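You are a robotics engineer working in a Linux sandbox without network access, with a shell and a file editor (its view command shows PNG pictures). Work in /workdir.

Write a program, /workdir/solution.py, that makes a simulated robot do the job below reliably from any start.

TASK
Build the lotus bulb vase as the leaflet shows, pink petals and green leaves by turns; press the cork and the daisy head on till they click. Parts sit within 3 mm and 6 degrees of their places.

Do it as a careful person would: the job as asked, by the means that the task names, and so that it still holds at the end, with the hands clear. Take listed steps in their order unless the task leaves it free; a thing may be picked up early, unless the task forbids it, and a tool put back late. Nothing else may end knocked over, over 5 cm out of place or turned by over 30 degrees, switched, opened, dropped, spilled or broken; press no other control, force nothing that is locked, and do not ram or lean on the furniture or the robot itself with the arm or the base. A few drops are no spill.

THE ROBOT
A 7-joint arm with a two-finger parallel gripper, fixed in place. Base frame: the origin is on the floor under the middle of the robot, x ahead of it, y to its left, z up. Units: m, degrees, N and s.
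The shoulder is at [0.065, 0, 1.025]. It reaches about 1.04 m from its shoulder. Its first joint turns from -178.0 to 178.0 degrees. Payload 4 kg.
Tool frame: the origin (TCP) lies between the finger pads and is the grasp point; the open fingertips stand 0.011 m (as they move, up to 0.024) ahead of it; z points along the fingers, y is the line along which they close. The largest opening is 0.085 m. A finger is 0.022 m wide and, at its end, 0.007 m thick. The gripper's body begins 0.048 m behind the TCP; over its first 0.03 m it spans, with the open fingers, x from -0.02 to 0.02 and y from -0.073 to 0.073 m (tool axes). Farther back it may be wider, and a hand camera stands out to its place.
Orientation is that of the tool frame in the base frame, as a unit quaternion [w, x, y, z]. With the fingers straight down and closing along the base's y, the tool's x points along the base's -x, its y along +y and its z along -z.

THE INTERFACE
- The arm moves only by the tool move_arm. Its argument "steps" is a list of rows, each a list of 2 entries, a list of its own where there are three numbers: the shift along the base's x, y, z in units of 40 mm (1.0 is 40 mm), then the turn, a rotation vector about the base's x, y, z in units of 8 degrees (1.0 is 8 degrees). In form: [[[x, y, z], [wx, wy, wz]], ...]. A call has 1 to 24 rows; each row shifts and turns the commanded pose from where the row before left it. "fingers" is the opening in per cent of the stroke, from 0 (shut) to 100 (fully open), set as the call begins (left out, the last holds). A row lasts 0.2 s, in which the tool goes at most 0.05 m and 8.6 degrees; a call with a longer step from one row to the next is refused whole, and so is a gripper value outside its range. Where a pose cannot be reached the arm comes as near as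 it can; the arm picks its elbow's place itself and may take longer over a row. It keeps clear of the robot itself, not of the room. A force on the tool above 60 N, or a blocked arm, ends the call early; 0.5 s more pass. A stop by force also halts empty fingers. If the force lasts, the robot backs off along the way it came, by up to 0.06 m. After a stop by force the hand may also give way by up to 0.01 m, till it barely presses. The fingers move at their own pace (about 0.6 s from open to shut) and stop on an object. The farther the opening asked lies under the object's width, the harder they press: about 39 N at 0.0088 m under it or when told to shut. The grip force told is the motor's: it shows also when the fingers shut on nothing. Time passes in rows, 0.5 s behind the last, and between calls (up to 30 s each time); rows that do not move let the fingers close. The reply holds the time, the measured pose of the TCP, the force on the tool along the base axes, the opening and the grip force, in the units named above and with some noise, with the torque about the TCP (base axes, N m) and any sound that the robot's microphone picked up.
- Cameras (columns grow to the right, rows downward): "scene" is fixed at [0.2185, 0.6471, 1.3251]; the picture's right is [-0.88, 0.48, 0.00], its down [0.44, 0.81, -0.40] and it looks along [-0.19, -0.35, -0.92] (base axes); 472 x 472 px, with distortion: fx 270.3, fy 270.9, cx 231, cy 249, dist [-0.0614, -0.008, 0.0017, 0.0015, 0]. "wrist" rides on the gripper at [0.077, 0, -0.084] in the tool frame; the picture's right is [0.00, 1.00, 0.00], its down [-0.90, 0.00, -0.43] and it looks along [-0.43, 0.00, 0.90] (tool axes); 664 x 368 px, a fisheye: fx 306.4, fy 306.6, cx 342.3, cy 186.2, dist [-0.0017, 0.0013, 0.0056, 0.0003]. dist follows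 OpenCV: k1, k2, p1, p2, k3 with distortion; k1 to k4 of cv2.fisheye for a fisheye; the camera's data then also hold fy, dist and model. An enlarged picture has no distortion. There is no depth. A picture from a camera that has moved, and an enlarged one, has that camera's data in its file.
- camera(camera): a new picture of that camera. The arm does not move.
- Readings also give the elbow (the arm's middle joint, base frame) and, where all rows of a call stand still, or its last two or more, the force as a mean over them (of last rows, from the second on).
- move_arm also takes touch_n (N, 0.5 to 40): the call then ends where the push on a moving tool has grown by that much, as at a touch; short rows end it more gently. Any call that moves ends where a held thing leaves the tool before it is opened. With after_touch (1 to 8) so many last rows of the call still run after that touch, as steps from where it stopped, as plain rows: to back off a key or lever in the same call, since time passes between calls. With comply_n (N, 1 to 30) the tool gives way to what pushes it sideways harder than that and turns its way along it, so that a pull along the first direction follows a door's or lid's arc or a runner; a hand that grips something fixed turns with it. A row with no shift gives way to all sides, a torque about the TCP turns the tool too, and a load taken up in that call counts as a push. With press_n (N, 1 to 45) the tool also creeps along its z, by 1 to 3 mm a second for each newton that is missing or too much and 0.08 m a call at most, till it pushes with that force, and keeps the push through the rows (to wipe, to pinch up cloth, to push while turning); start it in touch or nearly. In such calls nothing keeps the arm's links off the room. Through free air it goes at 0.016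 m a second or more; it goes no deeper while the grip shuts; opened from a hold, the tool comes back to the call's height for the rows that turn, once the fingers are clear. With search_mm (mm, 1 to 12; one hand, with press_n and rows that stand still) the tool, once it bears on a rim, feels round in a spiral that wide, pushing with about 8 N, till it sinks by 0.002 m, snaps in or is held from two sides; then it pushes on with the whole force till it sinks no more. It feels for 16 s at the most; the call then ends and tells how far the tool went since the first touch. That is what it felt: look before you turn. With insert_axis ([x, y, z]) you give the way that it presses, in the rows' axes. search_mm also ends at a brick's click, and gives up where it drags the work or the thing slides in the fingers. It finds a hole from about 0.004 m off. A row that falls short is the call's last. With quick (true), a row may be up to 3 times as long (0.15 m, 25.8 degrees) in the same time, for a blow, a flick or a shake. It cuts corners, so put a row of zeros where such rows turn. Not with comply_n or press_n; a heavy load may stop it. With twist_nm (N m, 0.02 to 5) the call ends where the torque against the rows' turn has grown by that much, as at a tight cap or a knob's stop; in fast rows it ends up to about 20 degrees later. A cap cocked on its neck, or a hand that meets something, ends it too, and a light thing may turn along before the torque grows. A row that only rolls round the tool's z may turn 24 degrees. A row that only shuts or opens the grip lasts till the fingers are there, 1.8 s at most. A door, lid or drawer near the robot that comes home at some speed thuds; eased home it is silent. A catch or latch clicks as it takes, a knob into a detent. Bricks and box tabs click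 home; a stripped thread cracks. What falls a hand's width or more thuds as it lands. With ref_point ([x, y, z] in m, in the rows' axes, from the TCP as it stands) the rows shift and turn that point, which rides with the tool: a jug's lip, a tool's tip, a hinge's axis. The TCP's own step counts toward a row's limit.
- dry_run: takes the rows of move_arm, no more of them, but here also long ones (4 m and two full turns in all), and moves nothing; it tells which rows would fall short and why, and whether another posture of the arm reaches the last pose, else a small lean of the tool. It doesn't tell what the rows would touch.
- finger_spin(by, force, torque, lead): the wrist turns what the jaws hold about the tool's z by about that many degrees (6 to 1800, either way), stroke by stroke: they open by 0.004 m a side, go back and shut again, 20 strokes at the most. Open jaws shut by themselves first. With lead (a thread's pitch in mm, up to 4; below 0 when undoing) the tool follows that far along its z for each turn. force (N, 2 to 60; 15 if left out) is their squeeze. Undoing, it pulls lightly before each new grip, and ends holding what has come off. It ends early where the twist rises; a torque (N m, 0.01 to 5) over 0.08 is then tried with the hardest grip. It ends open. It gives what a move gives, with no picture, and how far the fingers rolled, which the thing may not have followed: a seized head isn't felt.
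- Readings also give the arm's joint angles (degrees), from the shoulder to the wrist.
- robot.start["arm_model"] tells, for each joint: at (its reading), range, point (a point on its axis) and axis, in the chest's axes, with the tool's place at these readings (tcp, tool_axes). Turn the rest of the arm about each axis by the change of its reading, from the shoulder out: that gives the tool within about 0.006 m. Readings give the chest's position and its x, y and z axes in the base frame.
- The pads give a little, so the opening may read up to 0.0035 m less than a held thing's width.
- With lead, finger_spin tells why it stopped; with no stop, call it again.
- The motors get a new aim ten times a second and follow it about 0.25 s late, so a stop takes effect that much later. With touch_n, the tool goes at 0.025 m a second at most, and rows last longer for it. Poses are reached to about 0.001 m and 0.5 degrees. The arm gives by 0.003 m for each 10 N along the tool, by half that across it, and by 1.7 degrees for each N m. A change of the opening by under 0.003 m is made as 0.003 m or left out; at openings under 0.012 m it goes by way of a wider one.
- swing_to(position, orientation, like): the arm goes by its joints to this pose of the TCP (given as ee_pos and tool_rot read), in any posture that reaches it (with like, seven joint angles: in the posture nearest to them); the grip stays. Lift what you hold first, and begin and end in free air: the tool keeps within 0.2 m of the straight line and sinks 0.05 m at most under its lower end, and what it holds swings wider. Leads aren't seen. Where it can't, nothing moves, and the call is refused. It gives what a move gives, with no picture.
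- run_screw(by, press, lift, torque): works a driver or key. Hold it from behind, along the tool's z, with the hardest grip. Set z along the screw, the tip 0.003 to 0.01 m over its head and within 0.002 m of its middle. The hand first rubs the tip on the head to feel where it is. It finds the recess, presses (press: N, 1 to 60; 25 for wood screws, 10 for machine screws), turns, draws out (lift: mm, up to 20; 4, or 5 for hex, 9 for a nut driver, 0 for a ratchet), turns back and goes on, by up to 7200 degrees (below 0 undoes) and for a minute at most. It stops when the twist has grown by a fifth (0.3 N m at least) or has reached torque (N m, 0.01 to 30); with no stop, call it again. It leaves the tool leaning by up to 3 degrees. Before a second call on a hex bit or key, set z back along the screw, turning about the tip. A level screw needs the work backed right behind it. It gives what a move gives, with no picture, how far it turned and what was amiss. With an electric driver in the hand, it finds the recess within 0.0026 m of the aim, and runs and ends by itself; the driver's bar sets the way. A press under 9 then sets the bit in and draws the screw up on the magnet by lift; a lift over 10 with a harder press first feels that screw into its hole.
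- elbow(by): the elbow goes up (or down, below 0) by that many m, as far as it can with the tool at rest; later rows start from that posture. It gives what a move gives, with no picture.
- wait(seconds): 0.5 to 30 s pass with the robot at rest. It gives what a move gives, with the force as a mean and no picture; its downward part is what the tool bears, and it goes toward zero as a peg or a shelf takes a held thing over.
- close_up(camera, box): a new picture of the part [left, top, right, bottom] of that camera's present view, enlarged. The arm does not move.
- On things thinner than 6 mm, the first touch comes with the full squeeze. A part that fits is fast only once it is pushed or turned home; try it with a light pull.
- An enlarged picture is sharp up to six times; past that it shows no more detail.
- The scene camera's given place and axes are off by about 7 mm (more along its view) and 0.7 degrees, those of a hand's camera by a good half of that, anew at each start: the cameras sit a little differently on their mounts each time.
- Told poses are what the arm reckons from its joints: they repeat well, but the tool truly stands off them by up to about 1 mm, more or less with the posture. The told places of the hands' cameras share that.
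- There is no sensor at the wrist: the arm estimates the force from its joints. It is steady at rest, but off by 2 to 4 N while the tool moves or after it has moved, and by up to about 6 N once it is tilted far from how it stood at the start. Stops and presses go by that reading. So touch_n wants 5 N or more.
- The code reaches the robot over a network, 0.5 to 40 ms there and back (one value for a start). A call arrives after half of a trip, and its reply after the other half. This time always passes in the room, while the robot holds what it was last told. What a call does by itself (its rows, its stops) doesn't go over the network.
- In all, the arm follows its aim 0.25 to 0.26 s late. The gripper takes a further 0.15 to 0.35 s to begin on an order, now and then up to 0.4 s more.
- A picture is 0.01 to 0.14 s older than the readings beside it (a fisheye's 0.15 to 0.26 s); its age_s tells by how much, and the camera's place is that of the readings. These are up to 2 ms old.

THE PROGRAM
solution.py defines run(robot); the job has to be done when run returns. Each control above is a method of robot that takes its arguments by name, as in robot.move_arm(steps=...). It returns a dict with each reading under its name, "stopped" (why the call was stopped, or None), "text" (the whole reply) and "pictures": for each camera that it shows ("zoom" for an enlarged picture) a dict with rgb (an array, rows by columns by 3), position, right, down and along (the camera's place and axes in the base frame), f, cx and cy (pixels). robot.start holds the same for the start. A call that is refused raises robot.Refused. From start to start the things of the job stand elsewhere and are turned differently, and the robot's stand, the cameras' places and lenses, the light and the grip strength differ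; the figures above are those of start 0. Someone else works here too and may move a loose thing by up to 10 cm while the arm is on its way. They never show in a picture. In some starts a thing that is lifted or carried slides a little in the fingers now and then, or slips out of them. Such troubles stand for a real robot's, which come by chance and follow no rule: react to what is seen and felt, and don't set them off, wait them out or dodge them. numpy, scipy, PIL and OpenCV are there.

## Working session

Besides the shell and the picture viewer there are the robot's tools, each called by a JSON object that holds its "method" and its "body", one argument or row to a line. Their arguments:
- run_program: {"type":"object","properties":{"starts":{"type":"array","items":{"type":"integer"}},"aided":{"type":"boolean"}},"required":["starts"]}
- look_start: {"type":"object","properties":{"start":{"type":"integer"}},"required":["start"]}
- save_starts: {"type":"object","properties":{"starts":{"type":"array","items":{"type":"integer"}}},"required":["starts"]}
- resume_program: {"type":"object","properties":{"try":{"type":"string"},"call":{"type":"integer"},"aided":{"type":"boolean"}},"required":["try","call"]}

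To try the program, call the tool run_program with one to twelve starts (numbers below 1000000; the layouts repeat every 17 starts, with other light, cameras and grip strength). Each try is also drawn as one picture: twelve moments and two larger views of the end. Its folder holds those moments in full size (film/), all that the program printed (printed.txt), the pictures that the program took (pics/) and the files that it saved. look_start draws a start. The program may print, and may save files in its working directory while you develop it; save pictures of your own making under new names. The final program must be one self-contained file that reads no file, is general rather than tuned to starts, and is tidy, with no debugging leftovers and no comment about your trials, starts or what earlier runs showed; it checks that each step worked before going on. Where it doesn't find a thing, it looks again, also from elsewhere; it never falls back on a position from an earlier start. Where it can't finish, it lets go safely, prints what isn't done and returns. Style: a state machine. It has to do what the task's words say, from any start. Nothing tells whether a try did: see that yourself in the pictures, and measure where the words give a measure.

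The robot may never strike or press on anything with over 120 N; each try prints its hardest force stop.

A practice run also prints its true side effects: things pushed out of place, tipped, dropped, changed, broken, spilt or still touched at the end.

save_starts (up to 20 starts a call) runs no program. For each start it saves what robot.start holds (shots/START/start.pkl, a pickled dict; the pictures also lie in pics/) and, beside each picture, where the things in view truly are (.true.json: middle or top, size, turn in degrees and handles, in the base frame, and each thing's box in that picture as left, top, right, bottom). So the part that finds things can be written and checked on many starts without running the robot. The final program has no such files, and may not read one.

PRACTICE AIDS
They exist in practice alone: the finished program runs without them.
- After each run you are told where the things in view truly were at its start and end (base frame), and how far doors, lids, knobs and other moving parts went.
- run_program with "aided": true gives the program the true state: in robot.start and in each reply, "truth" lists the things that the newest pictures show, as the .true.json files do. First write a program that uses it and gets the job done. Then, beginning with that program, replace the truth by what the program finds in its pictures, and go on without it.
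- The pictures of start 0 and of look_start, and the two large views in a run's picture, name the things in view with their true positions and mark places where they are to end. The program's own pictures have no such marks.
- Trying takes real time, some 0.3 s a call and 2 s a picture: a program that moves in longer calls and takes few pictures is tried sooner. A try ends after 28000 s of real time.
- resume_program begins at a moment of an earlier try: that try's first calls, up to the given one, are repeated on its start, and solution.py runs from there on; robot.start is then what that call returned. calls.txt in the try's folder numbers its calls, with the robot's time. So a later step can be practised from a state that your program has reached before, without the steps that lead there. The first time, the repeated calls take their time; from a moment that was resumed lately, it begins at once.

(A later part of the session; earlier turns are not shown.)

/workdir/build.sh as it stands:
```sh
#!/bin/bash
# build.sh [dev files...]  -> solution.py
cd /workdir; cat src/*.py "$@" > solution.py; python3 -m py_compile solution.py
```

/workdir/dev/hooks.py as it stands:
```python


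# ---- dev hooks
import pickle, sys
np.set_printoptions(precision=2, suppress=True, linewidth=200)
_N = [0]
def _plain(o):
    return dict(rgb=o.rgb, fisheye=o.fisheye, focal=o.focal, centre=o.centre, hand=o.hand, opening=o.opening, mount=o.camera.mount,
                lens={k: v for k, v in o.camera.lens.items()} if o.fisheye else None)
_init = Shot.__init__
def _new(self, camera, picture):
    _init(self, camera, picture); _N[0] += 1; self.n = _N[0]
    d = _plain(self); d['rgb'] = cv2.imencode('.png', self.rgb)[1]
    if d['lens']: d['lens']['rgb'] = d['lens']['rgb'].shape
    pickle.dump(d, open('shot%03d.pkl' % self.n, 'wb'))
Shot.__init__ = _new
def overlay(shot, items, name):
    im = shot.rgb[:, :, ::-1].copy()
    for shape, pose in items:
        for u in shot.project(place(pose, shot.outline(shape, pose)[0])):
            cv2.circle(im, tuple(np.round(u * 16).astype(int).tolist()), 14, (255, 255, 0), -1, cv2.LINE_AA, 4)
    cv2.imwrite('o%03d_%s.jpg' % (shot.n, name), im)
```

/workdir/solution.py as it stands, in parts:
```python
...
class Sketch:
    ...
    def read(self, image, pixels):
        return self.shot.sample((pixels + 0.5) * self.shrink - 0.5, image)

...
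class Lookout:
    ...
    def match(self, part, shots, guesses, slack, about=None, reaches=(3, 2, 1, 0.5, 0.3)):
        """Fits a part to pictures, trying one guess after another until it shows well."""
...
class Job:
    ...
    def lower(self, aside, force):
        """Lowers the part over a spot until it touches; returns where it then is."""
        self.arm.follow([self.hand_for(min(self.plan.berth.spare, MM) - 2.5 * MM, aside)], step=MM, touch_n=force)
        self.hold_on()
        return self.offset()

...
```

{"method": "run_program", "body": {
  "starts": [145,146,147,148,149,150,151,152,153,154]
}}

```text
start 145: the program ran to its end; ended at 854 s after 506 calls; force stops 0; side effects: none; picture: runs/071_start145/film.png
truly, at the start (base frame, m): slotted lotus disc middle [0.369, 0.34, 0.774], turned -40.0 degrees; pink craft stick petal middle [0.068, 0.515, 0.812], turned 52.0 degrees; green craft stick leaf middle [0.146, 0.455, 0.801], turned 52.0 degrees; pink craft stick petal middle [0.157, 0.547, 0.812], turned 52.0 degrees; green craft stick leaf middle [0.106, 0.486, 0.801], turned 52.0 degrees; pink craft stick petal middle [0.186, 0.423, 0.812], turned 52.0 degrees; green craft stick leaf middle [0.116, 0.58, 0.801], turned 52.0 degrees; pink craft stick petal middle [0.236, 0.486, 0.812], turned 52.0 degrees; green craft stick leaf middle [0.195, 0.518, 0.801], turned 52.0 degrees; large pearl ring middle [0.417, 0.161, 0.779], turned -45.0 degrees; dabbed bulb middle [0.495, 0.232, 0.825], turned -45.0 degrees; small pearl ring middle [0.467, 0.112, 0.778], turned -45.0 degrees; flower stem middle [0.555, 0.193, 0.807], turned -45.0 degrees; cork middle [0.508, 0.01, 0.779], turned -39.0 degrees; daisy head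 middle [0.545, 0.09, 0.779], turned -45.0 degrees; petal board middle [0.151, 0.502, 0.769], turned -38.0 degrees
truly, at the end (base frame, m): slotted lotus disc middle [0.369, 0.34, 0.774], turned -40.0 degrees; pink craft stick petal middle [0.329, 0.291, 0.807], turned -40.0 degrees; green craft stick leaf middle [0.427, 0.345, 0.797], turned -85.0 degrees; pink craft stick petal middle [0.417, 0.299, 0.807], turned 50.0 degrees; green craft stick leaf middle [0.363, 0.398, 0.797], turned 5.0 degrees; pink craft stick petal middle [0.41, 0.388, 0.807], turned -40.0 degrees; green craft stick leaf middle [0.311, 0.334, 0.797], turned 95.0 degrees; pink craft stick petal middle [0.321, 0.38, 0.807], turned 50.0 degrees; green craft stick leaf middle [0.375, 0.282, 0.797], turned -175.0 degrees; large pearl ring middle [0.369, 0.34, 0.784], turned 28.0 degrees; dabbed bulb middle [0.369, 0.34, 0.833], turned -32.0 degrees; small pearl ring middle [0.369, 0.339, 0.857], turned 39.0 degrees; flower stem middle [0.369, 0.34, 0.921], turned -16.0 degrees; cork middle [0.369, 0.34, 0.889], turned 5.0 degrees; daisy head middle [0.369, 0.34, 0.963], turned -9.0 degrees; lotus leaflet middle [0.476, 0.617, 0.893], turned -41.0 degrees
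The vase is built.

start 146: the program ran to its end; ended at 1895 s after 1077 calls; force stops 0; side effects: none; picture: runs/071_start146/film.png
truly, at the start (base frame, m): slotted lotus disc middle [0.413, 0.372, 0.774], turned -132.0 degrees; pink craft stick petal middle [0.131, 0.561, 0.812], turned 53.0 degrees; green craft stick leaf middle [0.209, 0.502, 0.801], turned 53.0 degrees; pink craft stick petal middle [0.219, 0.594, 0.812], turned 53.0 degrees; green craft stick leaf middle [0.169, 0.532, 0.801], turned 53.0 degrees; pink craft stick petal middle [0.25, 0.47, 0.812], turned 53.0 degrees; green craft stick leaf middle [0.178, 0.626, 0.801], turned 53.0 degrees; pink craft stick petal middle [0.299, 0.534, 0.812], turned 53.0 degrees; green craft stick leaf middle [0.257, 0.565, 0.801], turned 53.0 degrees; large pearl ring middle [0.46, 0.198, 0.779], turned -45.0 degrees; dabbed bulb middle [0.537, 0.269, 0.825], turned -45.0 degrees; small pearl ring middle [0.509, 0.149, 0.778], turned -45.0 degrees; flower stem middle [0.597, 0.23, 0.807], turned -45.0 degrees; cork middle [0.648, 0.284, 0.772], turned 153.0 degrees; daisy head middle [0.53, 0.026, 0.779], turned 57.0 degrees; trimmings board middle [0.537, 0.184, 0.77], turned -45.0 degrees
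truly, at the end (base frame, m): slotted lotus disc middle [0.413, 0.372, 0.774], turned -132.0 degrees; pink craft stick petal middle [0.37, 0.325, 0.807], turned 138.0 degrees; green craft stick leaf middle [0.355, 0.368, 0.797], turned 93.0 degrees; pink craft stick petal middle [0.366, 0.414, 0.807], turned 48.0 degrees; green craft stick leaf middle [0.416, 0.313, 0.797], turned 3.0 degrees; pink craft stick petal middle [0.455, 0.418, 0.807], turned -42.0 degrees; green craft stick leaf middle [0.41, 0.43, 0.797], turned -177.0 degrees; pink craft stick petal middle [0.459, 0.329, 0.807], turned 48.0 degrees; green craft stick leaf middle [0.471, 0.375, 0.797], turned 93.0 degrees; large pearl ring middle [0.413, 0.372, 0.784], turned -21.0 degrees; dabbed bulb middle [0.413, 0.372, 0.833], turned -30.0 degrees; small pearl ring middle [0.413, 0.372, 0.857], turned -30.0 degrees; flower stem middle [0.413, 0.372, 0.921], turned -20.0 degrees; cork middle [0.413, 0.372, 0.889], turned 100.0 degrees; daisy head middle [0.413, 0.372, 0.963], turned 93.0 degrees; trimmings board middle [0.537, 0.184, 0.77], turned -45.0 degrees
Setback: the hand did not get where it should (stopped in row 24: the held thing left the tool; the commanded pose is now the measured one)
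Setback: there is no way to move the cork
Setback: the cork does not go in
Setback: the cork does not go in
Setback: the cork does not go in
Setback: the hand did not get where it should (stopped in row 18: the held thing left the tool; the commanded pose is now the measured one)
Setback: the leaf does not go in
The vase is built.

start 147: the program ran to its end; ended at 904 s after 540 calls; force stops 0; side effects: none; picture: runs/071_start147/film.png
truly, at the start (base frame, m): slotted lotus disc middle [0.491, 0.338, 0.774], turned -47.0 degrees; pink craft stick petal middle [0.219, 0.482, 0.812], turned 44.0 degrees; green craft stick leaf middle [0.288, 0.412, 0.801], turned 44.0 degrees; pink craft stick petal middle [0.312, 0.502, 0.812], turned 44.0 degrees; green craft stick leaf middle [0.253, 0.447, 0.801], turned 44.0 degrees; pink craft stick petal middle [0.324, 0.374, 0.812], turned 44.0 degrees; pink craft stick petal middle [0.381, 0.43, 0.812], turned 44.0 degrees; green craft stick leaf middle [0.345, 0.467, 0.801], turned 44.0 degrees; large pearl ring middle [0.523, 0.121, 0.779], turned -45.0 degrees; dabbed bulb middle [0.602, 0.191, 0.825], turned -45.0 degrees; small pearl ring middle [0.572, 0.071, 0.778], turned -45.0 degrees; flower stem middle [0.661, 0.152, 0.807], turned -45.0 degrees; cork middle [0.673, 0.05, 0.779], turned -107.0 degrees; daisy head middle [0.701, 0.203, 0.771], turned -134.0 degrees; trimmings board middle [0.601, 0.106, 0.77], turned -45.0 degrees
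truly, at the end (base frame, m): slotted lotus disc middle [0.491, 0.338, 0.774], turned -47.0 degrees; pink craft stick petal middle [0.445, 0.295, 0.807], turned -47.0 degrees; green craft stick leaf middle [0.493, 0.396, 0.797], turned 178.0 degrees; pink craft stick petal middle [0.535, 0.292, 0.807], turned -137.0 degrees; green craft stick leaf middle [0.489, 0.28, 0.797], turned 178.0 degrees; pink craft stick petal middle [0.448, 0.384, 0.807], turned 43.0 degrees; green craft stick leaf middle [0.55, 0.336, 0.797], turned -92.0 degrees; pink craft stick petal middle [0.537, 0.381, 0.807], turned -47.0 degrees; green craft stick leaf middle [0.433, 0.339, 0.797], turned 88.0 degrees; large pearl ring middle [0.492, 0.338, 0.784], turned -40.0 degrees; dabbed bulb middle [0.491, 0.338, 0.833], turned -32.0 degrees; small pearl ring middle [0.491, 0.338, 0.857], turned -58.0 degrees; flower stem middle [0.491, 0.338, 0.921], turned -32.0 degrees; cork middle [0.491, 0.338, 0.889], turned -114.0 degrees; daisy head middle [0.491, 0.338, 0.963], turned -122.0 degrees; petal board middle [0.299, 0.457, 0.769], turned -46.0 degrees
The vase is built.

start 148: the program ran to its end; ended at 837 s after 506 calls; force stops 0; side effects: none; picture: runs/071_start148/film.png
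truly, at the start (base frame, m): slotted lotus disc middle [0.467, 0.298, 0.774], turned 137.0 degrees; pink craft stick petal middle [0.182, 0.47, 0.812], turned 46.0 degrees; green craft stick leaf middle [0.252, 0.401, 0.801], turned 46.0 degrees; pink craft stick petal middle [0.273, 0.492, 0.812], turned 46.0 degrees; green craft stick leaf middle [0.216, 0.436, 0.801], turned 46.0 degrees; pink craft stick petal middle [0.289, 0.365, 0.812], turned 46.0 degrees; green craft stick leaf middle [0.236, 0.528, 0.801], turned 46.0 degrees; pink craft stick petal middle [0.345, 0.422, 0.812], turned 46.0 degrees; green craft stick leaf middle [0.308, 0.459, 0.801], turned 46.0 degrees; large pearl ring middle [0.524, 0.105, 0.779], turned -42.0 degrees; dabbed bulb middle [0.598, 0.179, 0.825], turned -42.0 degrees; small pearl ring middle [0.576, 0.058, 0.778], turned -42.0 degrees; flower stem middle [0.66, 0.143, 0.807], turned -42.0 degrees; cork middle [0.669, 0.203, 0.779], turned 31.0 degrees; daisy head middle [0.423, 0.103, 0.771], turned -7.0 degrees; petal board middle [0.262, 0.447, 0.769], turned -44.0 degrees
truly, at the end (base frame, m): slotted lotus disc middle [0.467, 0.298, 0.774], turned 137.0 degrees; pink craft stick petal middle [0.424, 0.252, 0.807], turned -43.0 degrees; green craft stick leaf middle [0.526, 0.299, 0.797], turned 92.0 degrees; pink craft stick petal middle [0.51, 0.344, 0.807], turned -43.0 degrees; green craft stick leaf middle [0.409, 0.296, 0.797], turned 92.0 degrees; pink craft stick petal middle [0.513, 0.255, 0.807], turned 47.0 degrees; green craft stick leaf middle [0.469, 0.24, 0.797], turned -178.0 degrees; pink craft stick petal middle [0.421, 0.341, 0.807], turned 47.0 degrees; green craft stick leaf middle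 [0.465, 0.356, 0.797], turned 2.0 degrees; dabbed bulb middle [0.467, 0.298, 0.833], turned -11.0 degrees; small pearl ring middle [0.467, 0.298, 0.857], turned -39.0 degrees; flower stem middle [0.467, 0.297, 0.921], turned -27.0 degrees; cork middle [0.467, 0.298, 0.889], turned 24.0 degrees; daisy head middle [0.467, 0.297, 0.963], turned -59.0 degrees; lotus leaflet middle [0.575, 0.581, 0.893], turned -43.0 degrees; trimmings board middle [0.603, 0.095, 0.77], turned -42.0 degrees
truly, parts that move: tweezers arm turns from 0 (shut) to 4 (open) degrees: -0 at the start, -0 to -0 on the way, -0 at the end; turntable plate turns from 0 (shut) to 360 (open) degrees: -0 at the start, -0 to -0 on the way, -0 at the end
The vase is built.

start 149: the program ran to its end; ended at 971 s after 572 calls; force stops 0; side effects: none; picture: runs/071_start149/film.png
truly, at the start (base frame, m): slotted lotus disc middle [0.461, 0.425, 0.774], turned -53.0 degrees; pink craft stick petal middle [0.202, 0.586, 0.812], turned 48.0 degrees; green craft stick leaf middle [0.274, 0.52, 0.801], turned 48.0 degrees; green craft stick leaf middle [0.237, 0.554, 0.801], turned 48.0 degrees; pink craft stick petal middle [0.313, 0.485, 0.812], turned 48.0 degrees; green craft stick leaf middle [0.254, 0.647, 0.801], turned 48.0 degrees; pink craft stick petal middle [0.367, 0.544, 0.812], turned 48.0 degrees; green craft stick leaf middle [0.328, 0.579, 0.801], turned 48.0 degrees; large pearl ring middle [0.53, 0.269, 0.779], turned -45.0 degrees; dabbed bulb middle [0.784, 0.419, 0.786], turned -65.0 degrees; small pearl ring middle [0.58, 0.219, 0.778], turned -45.0 degrees; flower stem middle [0.668, 0.301, 0.807], turned -45.0 degrees; cork middle [0.771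, 0.233, 0.772], turned -125.0 degrees; daisy head middle [0.498, 0.182, 0.779], turned -120.0 degrees; petal board middle [0.283, 0.566, 0.769], turned -42.0 degrees
truly, at the end (base frame, m): slotted lotus disc middle [0.461, 0.425, 0.774], turned -53.0 degrees; pink craft stick petal middle [0.512, 0.463, 0.807], turned 127.0 degrees; green craft stick leaf middle [0.453, 0.367, 0.797], turned 172.0 degrees; pink craft stick petal middle [0.411, 0.387, 0.807], turned 127.0 degrees; green craft stick leaf middle [0.519, 0.417, 0.797], turned -98.0 degrees; pink craft stick petal middle [0.423, 0.475, 0.807], turned 37.0 degrees; green craft stick leaf middle [0.469, 0.482, 0.797], turned -8.0 degrees; pink craft stick petal middle [0.499, 0.375, 0.807], turned 37.0 degrees; green craft stick leaf middle [0.404, 0.433, 0.797], turned 82.0 degrees; dabbed bulb middle [0.461, 0.424, 0.833], turned 56.0 degrees; small pearl ring middle [0.461, 0.424, 0.857], turned -95.0 degrees; flower stem middle [0.462, 0.424, 0.921], turned -25.0 degrees; cork middle [0.461, 0.424, 0.889], turned -91.0 degrees; daisy head middle [0.462, 0.424, 0.963], turned -98.0 degrees; petal board middle [0.283, 0.566, 0.769], turned -42.0 degrees; trimmings board middle [0.608, 0.255, 0.77], turned -45.0 degrees
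truly, parts that move: tweezers arm turns from 0 (shut) to 4 (open) degrees: -0 at the start, -0 to -0 on the way, -0 at the end
The vase is built.

start 150: the program ran to its end; ended at 1366 s after 780 calls; force stops 0; side effects: none; picture: runs/071_start150/film.png
truly, at the start (base frame, m): slotted lotus disc middle [0.392, 0.357, 0.774], turned -38.0 degrees; pink craft stick petal middle [0.143, 0.573, 0.812], turned 46.0 degrees; green craft stick leaf middle [0.213, 0.505, 0.801], turned 46.0 degrees; pink craft stick petal middle [0.235, 0.595, 0.812], turned 46.0 degrees; green craft stick leaf middle [0.177, 0.54, 0.801], turned 46.0 degrees; pink craft stick petal middle [0.25, 0.468, 0.812], turned 46.0 degrees; green craft stick leaf middle [0.197, 0.632, 0.801], turned 46.0 degrees; pink craft stick petal middle [0.306, 0.526, 0.812], turned 46.0 degrees; green craft stick leaf middle [0.269, 0.562, 0.801], turned 46.0 degrees; large pearl ring middle [0.453, 0.2, 0.779], turned -45.0 degrees; dabbed bulb middle [0.682, 0.366, 0.786], turned -53.0 degrees; small pearl ring middle [0.502, 0.15, 0.778], turned -45.0 degrees; flower stem middle [0.591, 0.231, 0.807], turned -45.0 degrees; cork middle [0.38, 0.168, 0.779], turned -129.0 degrees; daisy head middle [0.488, 0.032, 0.771], turned 159.0 degrees; petal board middle [0.223, 0.551, 0.769], turned -44.0 degrees
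truly, at the end (base frame, m): slotted lotus disc middle [0.389, 0.355, 0.774], turned -38.0 degrees; pink craft stick petal middle [0.35, 0.306, 0.807], turned -38.0 degrees; green craft stick leaf middle [0.396, 0.297, 0.797], turned 7.0 degrees; pink craft stick petal middle [0.339, 0.394, 0.807], turned 52.0 degrees; green craft stick leaf middle [0.331, 0.347, 0.797], turned 97.0 degrees; pink craft stick petal middle [0.438, 0.316, 0.807], turned 52.0 degrees; green craft stick leaf middle [0.447, 0.362, 0.797], turned 97.0 degrees; pink craft stick petal middle [0.428, 0.405, 0.807], turned -38.0 degrees; green craft stick leaf middle [0.381, 0.413, 0.797], turned 7.0 degrees; large pearl ring middle [0.388, 0.356, 0.784], turned -16.0 degrees; dabbed bulb middle [0.388, 0.355, 0.833], turned 52.0 degrees; small pearl ring middle [0.388, 0.355, 0.857], turned -77.0 degrees; flower stem middle [0.388, 0.356, 0.921], turned -24.0 degrees; cork middle [0.388, 0.355, 0.889], turned -107.0 degrees; daisy head middle [0.388, 0.356, 0.964], turned -150.0 degrees; lotus leaflet middle [0.545, 0.6, 0.893], turned -46.0 degrees
Setback: the hand did not get where it should (stopped in row 15: the held thing left the tool; the commanded pose is now the measured one)
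Setback: the hand did not get where it should (stopped in row 9: the held thing left the tool; the commanded pose is now the measured one)
Setback: there is no way to move the leaf
The vase is built.

start 151: the program ran to its end; ended at 1748 s after 987 calls; force stops 0; side effects: none; picture: runs/071_start151/film.png
truly, at the start (base frame, m): slotted lotus disc middle [0.558, 0.383, 0.774], turned -38.0 degrees; pink craft stick petal middle [0.285, 0.574, 0.812], turned 44.0 degrees; green craft stick leaf middle [0.353, 0.504, 0.801], turned 44.0 degrees; pink craft stick petal middle [0.377, 0.594, 0.812], turned 44.0 degrees; green craft stick leaf middle [0.318, 0.54, 0.801], turned 44.0 degrees; pink craft stick petal middle [0.389, 0.466, 0.812], turned 44.0 degrees; green craft stick leaf middle [0.341, 0.631, 0.801], turned 44.0 degrees; pink craft stick petal middle [0.446, 0.522, 0.812], turned 44.0 degrees; green craft stick leaf middle [0.41, 0.559, 0.801], turned 44.0 degrees; large pearl ring middle [0.631, 0.221, 0.779], turned -43.0 degrees; dabbed bulb middle [0.705, 0.294, 0.825], turned -43.0 degrees; small pearl ring middle [0.682, 0.173, 0.778], turned -43.0 degrees; flower stem middle [0.767, 0.258, 0.807], turned -43.0 degrees; cork middle [0.638, 0.103, 0.779], turned -123.0 degrees; daisy head middle [0.761, 0.155, 0.779], turned -43.0 degrees; petal board middle [0.364, 0.549, 0.769], turned -46.0 degrees
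truly, at the end (base frame, m): slotted lotus disc middle [0.568, 0.38, 0.774], turned -34.0 degrees; pink craft stick petal middle [0.604, 0.432, 0.807], turned -34.0 degrees; green craft stick leaf middle [0.557, 0.437, 0.797], turned 11.0 degrees; pink craft stick petal middle [0.621, 0.344, 0.807], turned 56.0 degrees; green craft stick leaf middle [0.511, 0.369, 0.797], turned 101.0 degrees; pink craft stick petal middle [0.517, 0.415, 0.807], turned 56.0 degrees; green craft stick leaf middle [0.626, 0.39, 0.797], turned 101.0 degrees; pink craft stick petal middle [0.533, 0.328, 0.807], turned -34.0 degrees; green craft stick leaf middle [0.579, 0.322, 0.797], turned 11.0 degrees; large pearl ring middle [0.569, 0.379, 0.784], turned -12.0 degrees; dabbed bulb middle [0.569, 0.379, 0.833], turned -12.0 degrees; small pearl ring middle [0.569, 0.379, 0.857], turned 51.0 degrees; flower stem middle [0.568, 0.379, 0.921], turned -31.0 degrees; cork middle [0.569, 0.379, 0.889], turned -86.0 degrees; daisy head middle [0.568, 0.379, 0.963], turned -19.0 degrees; petal board middle [0.364, 0.549, 0.769], turned -46.0 degrees
Setback: the hand did not get where it should (stopped in row 7: the held thing left the tool; the commanded pose is now the measured one)
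Setback: there is no way to move the leaf
Setback: there is no way to move the leaf
Setback: the hand did not get where it should (stopped in row 5: the held thing left the tool; the commanded pose is now the measured one)
Setback: there is no way to move the leaf
Setback: the leaf does not go in
Setback: the leaf does not go in
Setback: the leaf does not go in
Setback: the disc is not where it was
The vase is built.

start 152: the program ran to its end; ended at 1017 s after 609 calls; force stops 0; side effects: none; picture: runs/071_start152/film.png
truly, at the start (base frame, m): slotted lotus disc middle [0.505, 0.337, 0.774], turned -150.0 degrees; pink craft stick petal middle [0.178, 0.487, 0.812], turned 42.0 degrees; green craft stick leaf middle [0.244, 0.414, 0.801], turned 42.0 degrees; pink craft stick petal middle [0.271, 0.503, 0.812], turned 42.0 degrees; green craft stick leaf middle [0.21, 0.451, 0.801], turned 42.0 degrees; pink craft stick petal middle [0.279, 0.375, 0.812], turned 42.0 degrees; green craft stick leaf middle [0.236, 0.542, 0.801], turned 42.0 degrees; pink craft stick petal middle [0.338, 0.429, 0.812], turned 42.0 degrees; green craft stick leaf middle [0.303, 0.468, 0.801], turned 42.0 degrees; large pearl ring middle [0.528, 0.118, 0.779], turned -43.0 degrees; dabbed bulb middle [0.747, 0.305, 0.786], turned 137.0 degrees; small pearl ring middle [0.579, 0.07, 0.778], turned -43.0 degrees; flower stem middle [0.664, 0.155, 0.807], turned -43.0 degrees; cork middle [0.522, 0.03, 0.779], turned 31.0 degrees; daisy head middle [0.452, 0.092, 0.779], turned -134.0 degrees; petal board middle [0.257, 0.459, 0.769], turned -48.0 degrees
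truly, at the end (base frame, m): slotted lotus disc middle [0.505, 0.337, 0.774], turned -150.0 degrees; pink craft stick petal middle [0.45, 0.305, 0.807], turned -60.0 degrees; green craft stick leaf middle [0.49, 0.28, 0.797], turned -15.0 degrees; pink craft stick petal middle [0.473, 0.391, 0.807], turned 30.0 degrees; green craft stick leaf middle [0.561, 0.322, 0.797], turned 75.0 degrees; pink craft stick petal middle [0.537, 0.282, 0.807], turned 30.0 degrees; green craft stick leaf middle [0.52, 0.393, 0.797], turned -15.0 degrees; pink craft stick petal middle [0.559, 0.369, 0.807], turned -60.0 degrees; green craft stick leaf middle [0.448, 0.351, 0.797], turned 75.0 degrees; large pearl ring middle [0.505, 0.337, 0.784], turned -23.0 degrees; dabbed bulb middle [0.504, 0.337, 0.833], turned 42.0 degrees; small pearl ring middle [0.504, 0.337, 0.857], turned -12.0 degrees; flower stem middle [0.505, 0.337, 0.921], turned -26.0 degrees; cork middle [0.504, 0.337, 0.889], turned 67.0 degrees; daisy head middle [0.506, 0.337, 0.963], turned -121.0 degrees; lotus leaflet middle [0.624, 0.557, 0.893], turned -45.0 degrees
truly, parts that move: tweezers arm turns from 0 (shut) to 4 (open) degrees: -0 at the start, -0 to -0 on the way, -0 at the end; turntable plate turns from 0 (shut) to 360 (open) degrees: -0 at the start, -0 to -0 on the way, -0 at the end
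Setback: the bulb is not where it was
The vase is built.

start 153: the program ran to its end; ended at 1004 s after 620 calls; force stops 0; side effects: none; picture: runs/071_start153/film.png
truly, at the start (base frame, m): slotted lotus disc middle [0.407, 0.462, 0.774], turned 140.0 degrees; pink craft stick petal middle [0.111, 0.598, 0.812], turned 48.0 degrees; green craft stick leaf middle [0.184, 0.532, 0.801], turned 48.0 degrees; pink craft stick petal middle [0.202, 0.624, 0.812], turned 48.0 degrees; green craft stick leaf middle [0.147, 0.566, 0.801], turned 48.0 degrees; pink craft stick petal middle [0.222, 0.498, 0.812], turned 48.0 degrees; green craft stick leaf middle [0.163, 0.659, 0.801], turned 48.0 degrees; pink craft stick petal middle [0.276, 0.557, 0.812], turned 48.0 degrees; green craft stick leaf middle [0.237, 0.592, 0.801], turned 48.0 degrees; large pearl ring middle [0.46, 0.269, 0.779], turned -45.0 degrees; dabbed bulb middle [0.566, 0.405, 0.823], turned 107.0 degrees; small pearl ring middle [0.509, 0.219, 0.778], turned -45.0 degrees; flower stem middle [0.597, 0.301, 0.807], turned -45.0 degrees; cork middle [0.663, 0.171, 0.772], turned 66.0 degrees; daisy head middle [0.435, 0.157, 0.775], turned 100.0 degrees; petal board middle [0.192, 0.579, 0.769], turned -42.0 degrees
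truly, at the end (base frame, m): slotted lotus disc middle [0.408, 0.462, 0.774], turned 140.0 degrees; pink craft stick petal middle [0.448, 0.51, 0.807], turned -40.0 degrees; green craft stick leaf middle [0.413, 0.404, 0.797], turned 5.0 degrees; pink craft stick petal middle [0.359, 0.503, 0.807], turned 50.0 degrees; green craft stick leaf middle [0.402, 0.52, 0.797], turned 5.0 degrees; pink craft stick petal middle [0.456, 0.422, 0.807], turned 50.0 degrees; green craft stick leaf middle [0.466, 0.468, 0.797], turned -85.0 degrees; pink craft stick petal middle [0.367, 0.414, 0.807], turned -40.0 degrees; green craft stick leaf middle [0.35, 0.457, 0.797], turned 95.0 degrees; large pearl ring middle [0.408, 0.463, 0.784], turned 28.0 degrees; dabbed bulb middle [0.407, 0.462, 0.833], turned 121.0 degrees; small pearl ring middle [0.407, 0.463, 0.857], turned 25.0 degrees; flower stem middle [0.408, 0.462, 0.921], turned -48.0 degrees; cork middle [0.407, 0.462, 0.889], turned 118.0 degrees; daisy head middle [0.407, 0.462, 0.963], turned -131.0 degrees; trimmings board middle [0.537, 0.255, 0.77], turned -45.0 degrees
The vase is built.

start 154: the program ran to its end; ended at 1145 s after 691 calls; force stops 0; side effects: none; picture: runs/071_start154/film.png
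truly, at the start (base frame, m): slotted lotus disc middle [0.377, 0.407, 0.774], turned -42.0 degrees; pink craft stick petal middle [0.093, 0.596, 0.812], turned 38.0 degrees; green craft stick leaf middle [0.154, 0.519, 0.801], turned 38.0 degrees; pink craft stick petal middle [0.187, 0.606, 0.812], turned 38.0 degrees; green craft stick leaf middle [0.123, 0.558, 0.801], turned 38.0 degrees; pink craft stick petal middle [0.186, 0.478, 0.812], turned 38.0 degrees; green craft stick leaf middle [0.155, 0.647, 0.801], turned 38.0 degrees; pink craft stick petal middle [0.249, 0.528, 0.812], turned 38.0 degrees; green craft stick leaf middle [0.216, 0.568, 0.801], turned 38.0 degrees; large pearl ring middle [0.421, 0.232, 0.779], turned -47.0 degrees; dabbed bulb middle [0.501, 0.3, 0.825], turned -47.0 degrees; small pearl ring middle [0.469, 0.181, 0.778], turned -47.0 degrees; flower stem middle [0.56, 0.26, 0.807], turned -47.0 degrees; cork middle [0.598, 0.361, 0.771], turned 75.0 degrees; daisy head middle [0.546, 0.157, 0.779], turned -47.0 degrees; trimmings board middle [0.498, 0.216, 0.77], turned -47.0 degrees
truly, at the end (base frame, m): slotted lotus disc middle [0.377, 0.407, 0.774], turned -42.0 degrees; pink craft stick petal middle [0.335, 0.361, 0.807], turned -42.0 degrees; green craft stick leaf middle [0.374, 0.465, 0.797], turned 3.0 degrees; pink craft stick petal middle [0.424, 0.364, 0.807], turned 48.0 degrees; green craft stick leaf middle [0.38, 0.349, 0.797], turned 3.0 degrees; pink craft stick petal middle [0.331, 0.45, 0.807], turned 48.0 degrees; green craft stick leaf middle [0.436, 0.41, 0.797], turned 93.0 degrees; pink craft stick petal middle [0.419, 0.454, 0.807], turned -42.0 degrees; green craft stick leaf middle [0.319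, 0.404, 0.797], turned 93.0 degrees; large pearl ring middle [0.377, 0.407, 0.784], turned -21.0 degrees; dabbed bulb middle [0.377, 0.407, 0.833], turned -23.0 degrees; small pearl ring middle [0.377, 0.407, 0.857], turned -39.0 degrees; flower stem middle [0.378, 0.407, 0.921], turned -24.0 degrees; cork middle [0.377, 0.407, 0.889], turned -94.0 degrees; daisy head middle [0.379, 0.408, 0.964], turned -15.0 degrees; trimmings board middle [0.498, 0.216, 0.77], turned -47.0 degrees
Setback: the daisy does not go in
The vase is built.
```

View /workdir/runs/071_start151/film.png

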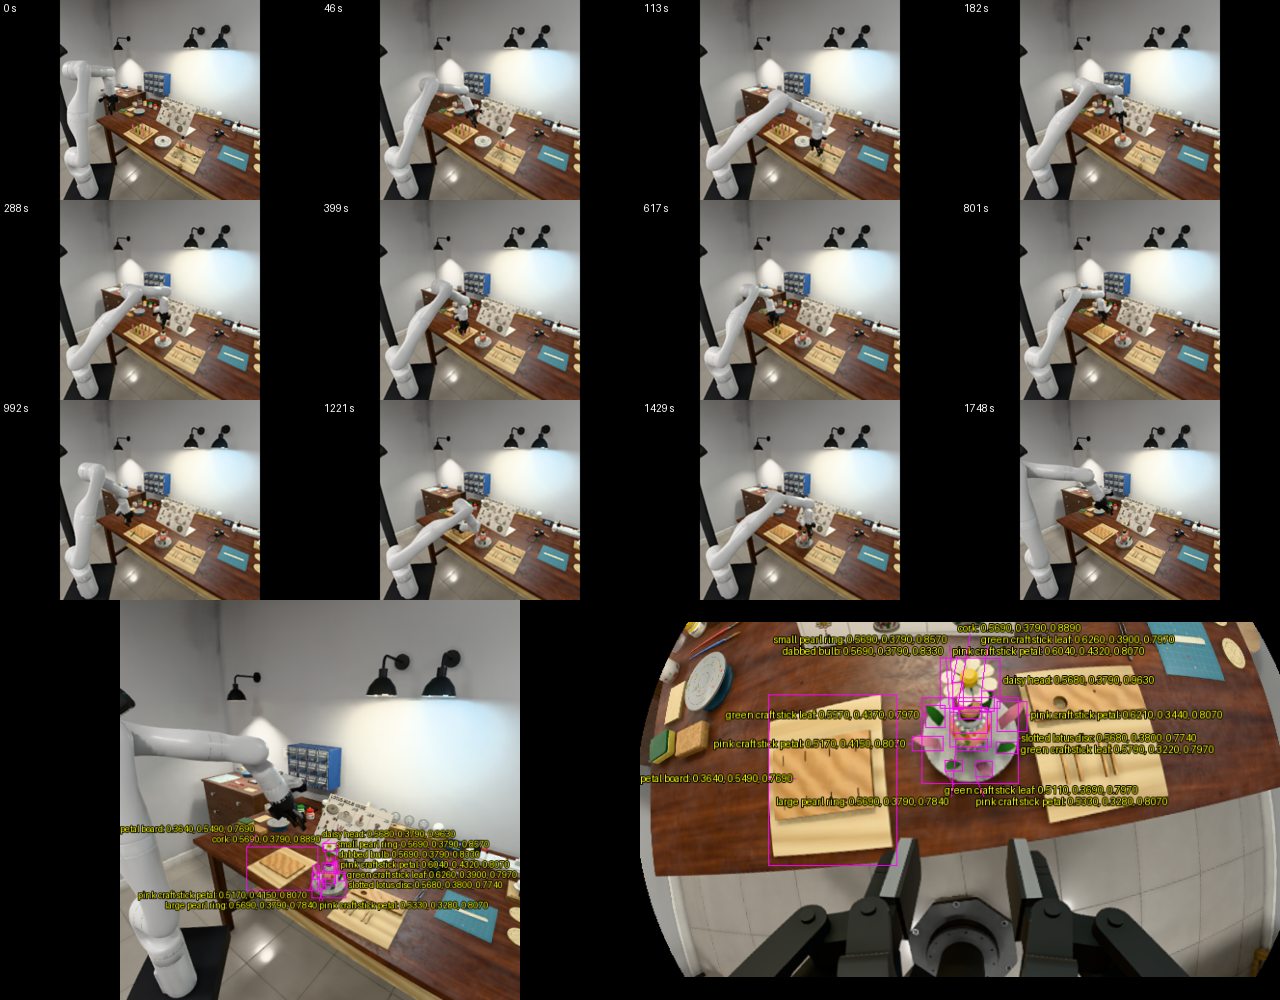

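```bash
cd /workdir; ls runs/071_start151 runs/071_start151/film | head -40; ls start0 start0/pics; cat start0/pics/000_scene.json | head -40
```

```text
runs/071_start151:
calls.txt
film
film.png
pics
printed.txt
solution.py

runs/071_start151/film:
00_0s.png
01_46s.png
02_113s.png
03_182s.png
04_288s.png
05_399s.png
06_617s.png
07_801s.png
08_992s.png
09_1221s.png
10_1429s.png
11_1748s.png
start0:
pics

start0/pics:
000_scene.json
000_scene.png
000_wrist.json
000_wrist.png
{"position": [0.2185, 0.6471, 1.3251], "right": [-0.8797, 0.4755, 0.0], "down": [0.4359, 0.8064, -0.3995], "along": [-0.19, -0.3515, -0.9167], "f": 270.3, "cx": 231.0, "cy": 249.0, "fy": 270.9, "dist": [-0.0614, -0.008, 0.0017, 0.0015, 0], "model": "radial", "age_s": 0.028}
```

```bash
cd /workdir; head -c 1200 runs/071_start151/calls.txt; echo; ls runs/071_start151/pics | wc -l; ls runs/071_start151/pics | tail -8; grep -n "left the tool" runs/071_start151/calls.txt runs/071_start146/calls.txt runs/071_start150/calls.txt | cut -c1-200
```

```text
1 5.8 s swing_to
2 8.5 s move_arm
3 9.6 s wait
4 9.6 s camera
5 10.2 s close_up
6 12.1 s move_arm
7 13.1 s wait
8 13.2 s camera
9 16.3 s move_arm
10 17.4 s wait
11 17.4 s camera
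12 23.5 s move_arm
13 24.5 s wait
14 24.5 s close_up
15 28.9 s move_arm
16 29.9 s wait
17 29.9 s close_up
18 35.5 s move_arm
19 36.2 s move_arm
20 37.3 s elbow
21 38.3 s wait
22 38.4 s close_up
23 39.9 s move_arm
24 40.9 s wait
25 40.9 s close_up
26 46.5 s move_arm
27 49.0 s move_arm
28 50.0 s wait
29 50.1 s close_up
30 55.5 s move_arm
31 56.5 s wait
32 56.5 s close_up
33 61.1 s move_arm
34 62.1 s wait
35 62.2 s close_up
36 66.2 s move_arm
37 67.2 s wait
38 67.2 s close_up
39 68.8 s move_arm
40 69.8 s wait
41 69.9 s close_up
42 71.7 s move_arm
43 72.7 s wait
44 72.7 s close_up
45 74.1 s move_arm
46 75.2 s wait
47 75.2 s close_up
48 106.7 s move_arm
49 109.1 s move_arm
50 110.1 s wait
51 110.1 s close_up
52 111.6 s move_arm
53 113.2 s move_arm
54 114.3 s move_arm
55 115.9 s move_arm
56 117.8 s move_arm
57 119.9 s move_arm
58 121.0 s move_arm
59 121.1 s close_up
60 122.2 s move_arm
61 122.3 s close_up
62 124.3 s close_up
63 126.8 s move_arm
64 129.1 s move_arm
65 132.4 s move_arm
66 133.9 s move_arm
67 135.0 
342
991_zoom.json
991_zoom.png
992_zoom.json
992_zoom.png
993_zoom.json
993_zoom.png
994_zoom.json
994_zoom.png
```

```bash
cd /workdir; python3 - <<'E'
import re,glob
L=[l.split() for l in open('runs/071_start151/calls.txt')]
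s=''
for l in L:
    if int(l[0])>=640:
        k={'move_arm':'m','wait':'w','close_up':'C','camera':'K'}.get(l[3],l[3])
        s+= (' [%s@%s]'%(l[0],l[1]) if k in 'CK' else k)
print(s)
E
ls runs/071_start151/pics/*.png | sed 's/.*\///' | tr '\n' ' ' | cut -c1200-; cat mont.py
```

```text
mmmmmmmmmmmmmmmmmmmmmmmmmmmmmmmmmmmmmmelbowm [680@1223.3]m [682@1224.5] [683@1225.9]mmmmmmmmmmmmmmmmmmmmmmmmmmmmmmmmmmmmmmmmmmmmmmmmmmmm [736@1323.9]m [738@1325.2] [739@1326.5]mmmmmmmmmmmmmmmmmmmmmmmmmmmmmmmmmmmmmmmmw [781@1406.0]mmmmmmm [789@1419.8]m [791@1421.0] [792@1421.2]mmmmmmmmmmmmmmmmmmmmmmmmmmmmmmmmmmmmmmmmmmmmmmmmmmmmmmmmmmmmmmmmmmmmmmmmmmmmmmm [872@1562.1]m [874@1563.5] [875@1563.6]mmw [879@1572.0]mw [882@1576.1] [883@1576.3]mmmm [888@1586.1]m [890@1587.3] [891@1587.5]mmmmmmmmmmmmmmmmmmmm [912@1629.8]mw [915@1633.5]mmw [919@1640.1]mmmmmmm [927@1653.6]m [929@1654.8] [930@1654.9] [931@1654.9] [932@1656.1]mmmmmmm [940@1672.0] [941@1672.0] [942@1673.1] [943@1673.3]mmw [947@1682.0]mmmmmmm [955@1694.1]m [957@1695.3] [958@1698.4] [959@1698.4] [960@1699.1] [961@1699.2]mmmmmmmmmmmmmmmmmmmmmm [984@1739.9]mw [987@1747.7]
ng 403_zoom.png 407_zoom.png 412_zoom.png 420_zoom.png 422_zoom.png 423_zoom.png 436_zoom.png 437_zoom.png 441_zoom.png 446_zoom.png 454_zoom.png 456_zoom.png 457_zoom.png 466_zoom.png 467_zoom.png 470_zoom.png 474_zoom.png 491_zoom.png 494_zoom.png 499_zoom.png 503_zoom.png 507_zoom.png 510_zoom.png 523_zoom.png 526_zoom.png 529_zoom.png 532_zoom.png 535_zoom.png 538_zoom.png 552_zoom.png 556_zoom.png 559_zoom.png 564_zoom.png 576_zoom.png 578_zoom.png 579_zoom.png 587_zoom.png 603_zoom.png 606_zoom.png 609_zoom.png 612_zoom.png 615_zoom.png 620_zoom.png 635_zoom.png 638_zoom.png 643_zoom.png 646_zoom.png 650_zoom.png 653_zoom.png 659_zoom.png 672_zoom.png 674_zoom.png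 675_zoom.png 737_zoom.png 739_zoom.png 740_zoom.png 794_zoom.png 796_zoom.png 797_zoom.png 840_zoom.png 848_zoom.png 850_zoom.png 851_zoom.png 933_zoom.png 935_zoom.png 936_zoom.png 940_wrist.png 943_wrist.png 944_zoom.png 950_zoom.png 952_zoom.png 953_zoom.png 974_zoom.png 977_zoom.png 981_zoom.png 989_zoom.png 991_zoom.png 992_zoom.png 993_zoom.png 994_zoom.png 
import sys,cv2,numpy as np
out=sys.argv[1]; cols=int(sys.argv[2]); sz=int(sys.argv[3]); fs=sys.argv[4:]
ims=[]
for f in fs:
    a=cv2.imread(f); h,w=a.shape[:2]; s=sz/max(h,w); a=cv2.resize(a,None,fx=s,fy=s,interpolation=cv2.INTER_AREA if s<1 else cv2.INTER_CUBIC)
    cv2.putText(a,f.split('/')[-1][:-4],(4,14),0,0.5,(255,0,255),1); ims.append(a)
H=max(a.shape[0] for a in ims); W=max(a.shape[1] for a in ims)
rows=(len(ims)+cols-1)//cols
M=np.zeros((rows*H,cols*W,3),np.uint8)
for i,a in enumerate(ims): M[i//cols*H:i//cols*H+a.shape[0],i%cols*W:i%cols*W+a.shape[1]]=a
cv2.imwrite(out,M)
```

```bash
cd /workdir/runs/071_start151/pics; ls 1*_zoom.png | awk 'length>12' | tr '\n' ' '; python3 /workdir/mont.py /workdir/tmp/m.png 4 380 659_zoom.png 672_zoom.png 675_zoom.png 737_zoom.png 794_zoom.png 797_zoom.png 840_zoom.png 848_zoom.png 851_zoom.png 933_zoom.png 936_zoom.png 950_zoom.png
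```

```text
1003_zoom.png 1004_zoom.png 1005_zoom.png 1006_zoom.png 1010_zoom.png 1018_zoom.png 1020_zoom.png 1021_zoom.png 1022_zoom.png 1023_zoom.png 1024_zoom.png 1047_zoom.png 
```

View /workdir/tmp/m.png

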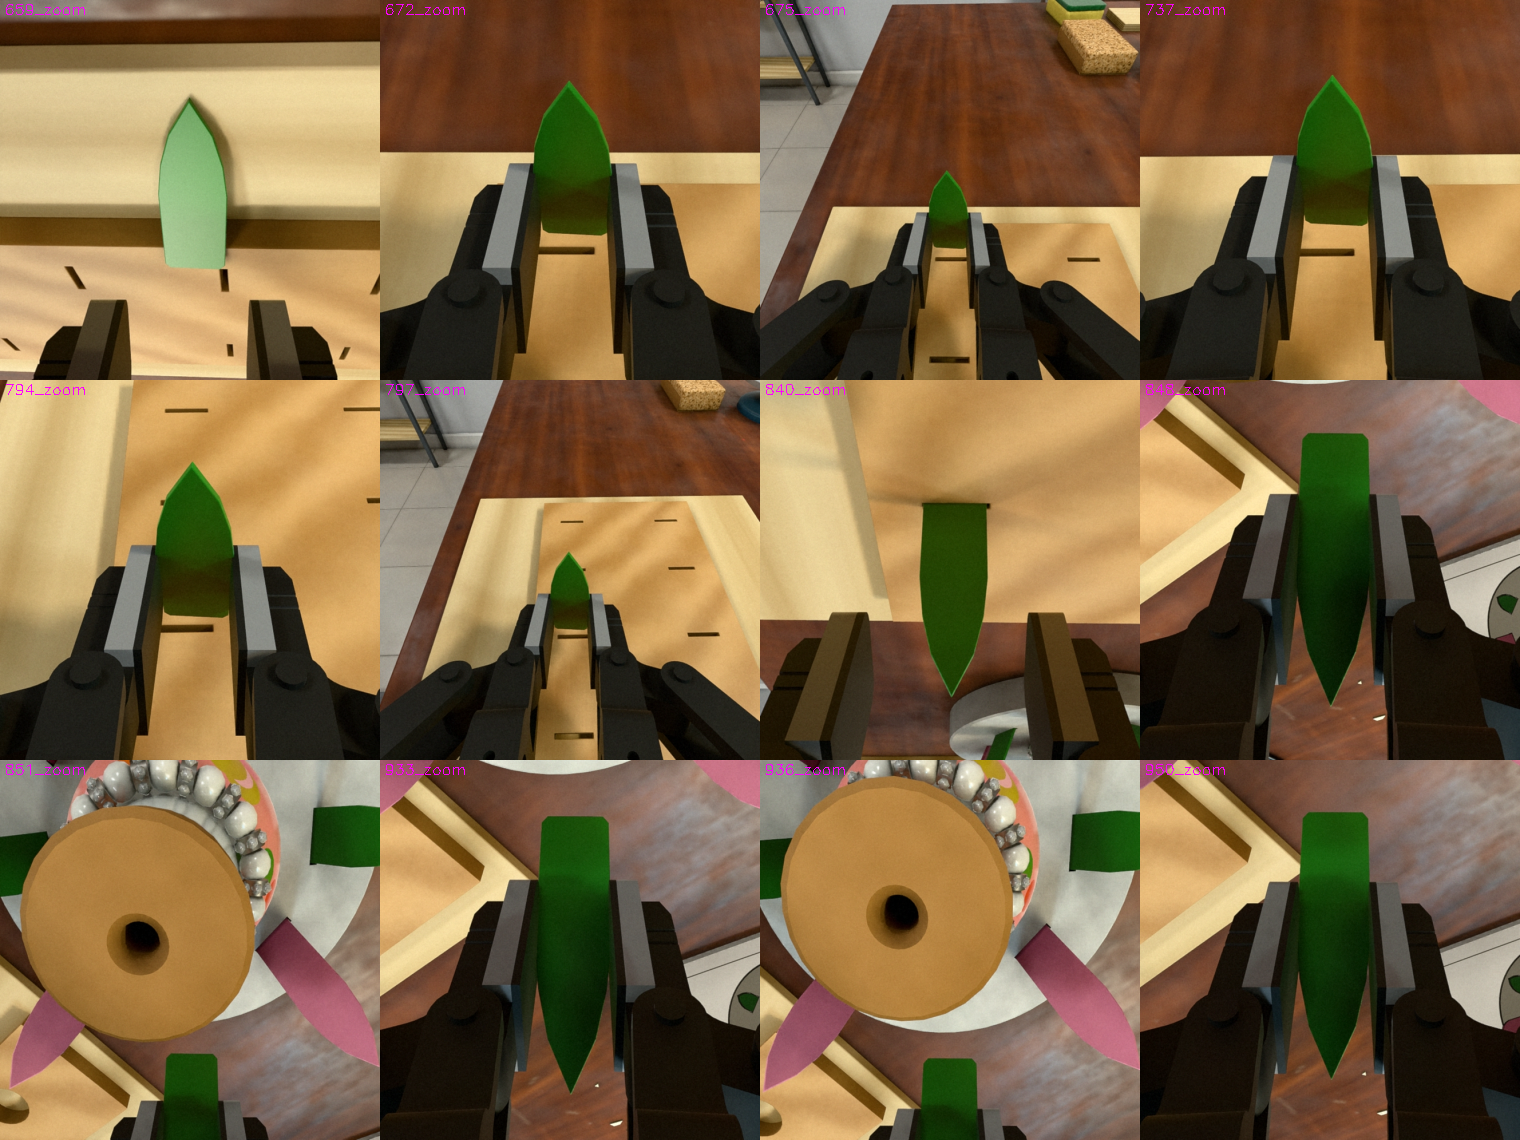

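```bash
cd /workdir; python3 - <<'E'
import re,glob,collections,os
cnt=collections.Counter(); lifts=collections.Counter(); rows=[]
for f in sorted(glob.glob('runs/*/log.txt')):
    run=f.split('/')[1]
    sol=open(os.path.dirname(f)+'/solution.py').read()
    if int(run[:3])<37 or 'DROP' in sol or 'CHECKPOINTS =' in sol or 'CHECKPOINTS=' in sol or 'inject' in sol.lower(): continue
    T={}
    for l in open(os.path.dirname(f)+'/calls.txt'):
        a=l.split()
        if a and a[0].isdigit(): T[int(a[0])]=float(a[1])
    part=None; state=None; k=0; t0=None
    for l in open(f):
        m=re.match(r'([A-Z_]+) (.*?) ?#(\d+)',l)
        if m:
            if m[1]=='CARRY' and state=='GRASP': lifts[m[2]]+=1; k+=1; t0=T.get(int(m[3]))
            state,part=m[1],m[2]
        m=re.match(r'\s+#(\d+) .*left the tool',l)
        if m:
            cnt[part]+=1; rows.append((run,part,state,k,int(m[1]),round(T.get(int(m[1]),0)-(t0 or 0),1),round(T.get(int(m[1]),0))))
print(cnt); print(lifts)
for r in rows: print(r)
E
```

```text
Counter({'petal': 9, 'leaf': 7, 'stem': 3, 'cork': 2, 'bulb': 1, 'daisy': 1})
Counter({'petal': 285, 'leaf': 276, 'bulb': 97, 'cork': 81, 'stem': 77, 'large ring': 69, 'small ring': 68, 'daisy': 64})
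('040_start59', 'petal', 'CARRY', 8, 289, 2.7, 488)
('040_start59', 'petal', 'CARRY', 9, 322, 3.3, 544)
('040_start71', 'cork', 'CARRY', 4, 148, 2.5, 255)
('042_start69', 'leaf', 'CARRY', 10, 434, 4.3, 721)
('042_start75', 'petal', 'CARRY', 6, 267, 4.6, 499)
('045_start66', 'stem', 'CARRY', 13, 449, 2.2, 738)
('045_start66', 'stem', 'CARRY', 19, 879, 42.2, 1538)
('045_start67', 'leaf', 'CARRY', 12, 399, 3.8, 650)
('045_start67', 'leaf', 'CARRY', 13, 433, 4.3, 704)
('045_start67', 'leaf', 'CARRY', 14, 503, 2.6, 845)
('057_start89', 'petal', 'CARRY', 5, 192, 4.0, 331)
('057_start89', 'leaf', 'CARRY', 11, 394, 4.1, 722)
('057_start91', 'bulb', 'CARRY', 2, 85, 2.1, 165)
('057_start91', 'daisy', 'DRAG', 14, 670, 46.2, 1158)
('057_start91', 'stem', 'CARRY', 19, 1122, 76.4, 2108)
('065_start125', 'petal', 'CARRY', 5, 196, 2.4, 330)
('065_start125', 'petal', 'CARRY', 6, 233, 15.0, 407)
('065_start125', 'petal', 'CARRY', 7, 268, 3.6, 476)
('065_start125', 'petal', 'CARRY', 8, 349, 14.3, 631)
('065_start125', 'petal', 'GRASP', 11, 632, 377.8, 1150)
('070_start136', 'leaf', 'CARRY', 12, 452, 5.0, 744)
('070_start137', 'cork', 'CARRY', 4, 140, 1.7, 266)
('070_start139', 'leaf', 'CARRY', 10, 351, 3.6, 600)
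```

```bash
cd /workdir; cat dev/drop2.py; cat story.py; cat ck.sh
```

```text
# ---- injected drops: each lift has a chance, a few per try
import random
_rng = random.Random(); _when = [None]; _count = [0]; _seeded = []
_grasp0 = Job.grasp
def _grasp(self):
    if not _seeded: _seeded.append(1); _rng.seed(int(abs(origin(self.scene.disc.pose)).sum() * 1e7))
    _when[0] = None
    r = _grasp0(self)
    if _count[0] < MOST and self.setbacks[self.part] < 2 and _rng.random() < CHANCE.get(self.part.name, CHANCE['']): _when[0] = _rng.randint(1, 24)
    return r
Job.grasp = _grasp
_send0 = Arm.send
def _send(self, rows, **o):
    j = _J[0]
    if _when[0] is not None and j.held is not None and not o and j.holding():
        n = _when[0]
        if n >= len(rows): _when[0] -= len(rows)
        else:
            _when[0] = None; _count[0] += 1
            if n: _send0(self, rows[:n])
            L('   DROP at', np.round(j.part.shape.middle(self.pose @ j.held) * 1000))
            _send0(self, (rows[n:] + [STILL] * 4)[:4], fingers=min(100., 100 * (self.opening + .012) / STROKE))
            _send0(self, [STILL] * 3, fingers=100 * (j.plan.grip.width - j.SQUEEZE) / STROKE)
            self.stopped = None if self.opening > j.plan.grip.width - .004 else 'injected'; return
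    if 'touch_n' in o: _when[0] = None
    _send0(self, rows, **o)
Arm.send = _send
_rec0 = Job.recover
def _rec(self, state, trouble):
    import io, contextlib
    if not isinstance(trouble, Setback): return _rec0(self, state, trouble)
    with contextlib.redirect_stdout(io.StringIO()): return _rec0(self, state, trouble)
Job.recover = _rec
MOST = 3; CHANCE = {'': 0.2}
# story.py RUN...: one line per part: what happened to it
import sys,re
for run in sys.argv[1:]:
    print('==',run,end='')
    for l in open(f'/workdir/runs/{run}/log.txt'):
        l=re.sub(r'\[ +','[',re.sub(' +',' ',l.strip())); w=l.split()
        if not w: continue
        if w[0]=='CHOOSE': new=True
        elif w[0] in('APPROACH','LOCATE') and new: new=False; print('\n'+l.split(' ',1)[1].split(' cpu')[0],end=':')
        if w[0]=='DROP': print(' DROP',l[8:].replace('.',''),end='')
        elif w[0]=='study': m=re.search(r'(True|False) (\S+) (\[.*?\]) axis az (\S+) tilt (\S+)',l); print(' st%s %s %s t%.0f'%('' if m[1]=='True' else '-NO',m[2],re.sub(r'\.\d*','',m[3]),float(m[5])),end='')
        elif w[0]=='plan': m=re.search(r"lean (\S+).*final \('(\w+).*pitch (\d+)",l); last=' p%s/%s>%s'%(m[3],m[1].split('->')[0],m[2]); 
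        elif w[0] in('GRASP',): print(last,end='')
        elif w[0]=='confirm' and 'False' in l: print(' conf-NO',end='')
        elif w[0]=='RECOVER' and 'injected' not in l: m=re.search(r'#(\d+) cpu \d+ (.*)',l); t=m[2]; print(' !%s %s'%(m[1],'SLIP' if 'left the tool' in t or 'slipped' in t else re.sub(r'^(the|there is) (petal |leaf |bulb |cork )?','',t)[:26]),end=';')
        elif w[0] in('PRESS','GIVE_UP','FIND_BASE','DRAG'): print(' '+w[0],end='')
    print()
#!/bin/bash
# ck.sh MORE RUN:CALL [RUN:CALL...] [extra dev .py files] -> solution.py that restores the matching checkpoint and stops after MORE parts
cd /workdir; echo "MORE = $1; CHECKPOINTS = []" > tmp/ck.py; shift; extra=""
for a in "$@"; do case $a in *.py) extra="$extra $a";; *) echo "CHECKPOINTS.append('$(base64 -w0 runs/${a%:*}/ck$(printf %03d ${a#*:}).pkl)')" >> tmp/ck.py;; esac; done
./build.sh dev/hooks.py dev/log.py tmp/ck.py $extra
```

```bash
cd /workdir; sed -i 's/^MOST = 3; CHANCE.*/MOST = 2; CHANCE = {"": 0.14, "stem": 0.5, "daisy": 0.6}/' dev/drop2.py; ./build.sh dev/hooks.py dev/log.py dev/drop2.py
```

```text
(no output)
```

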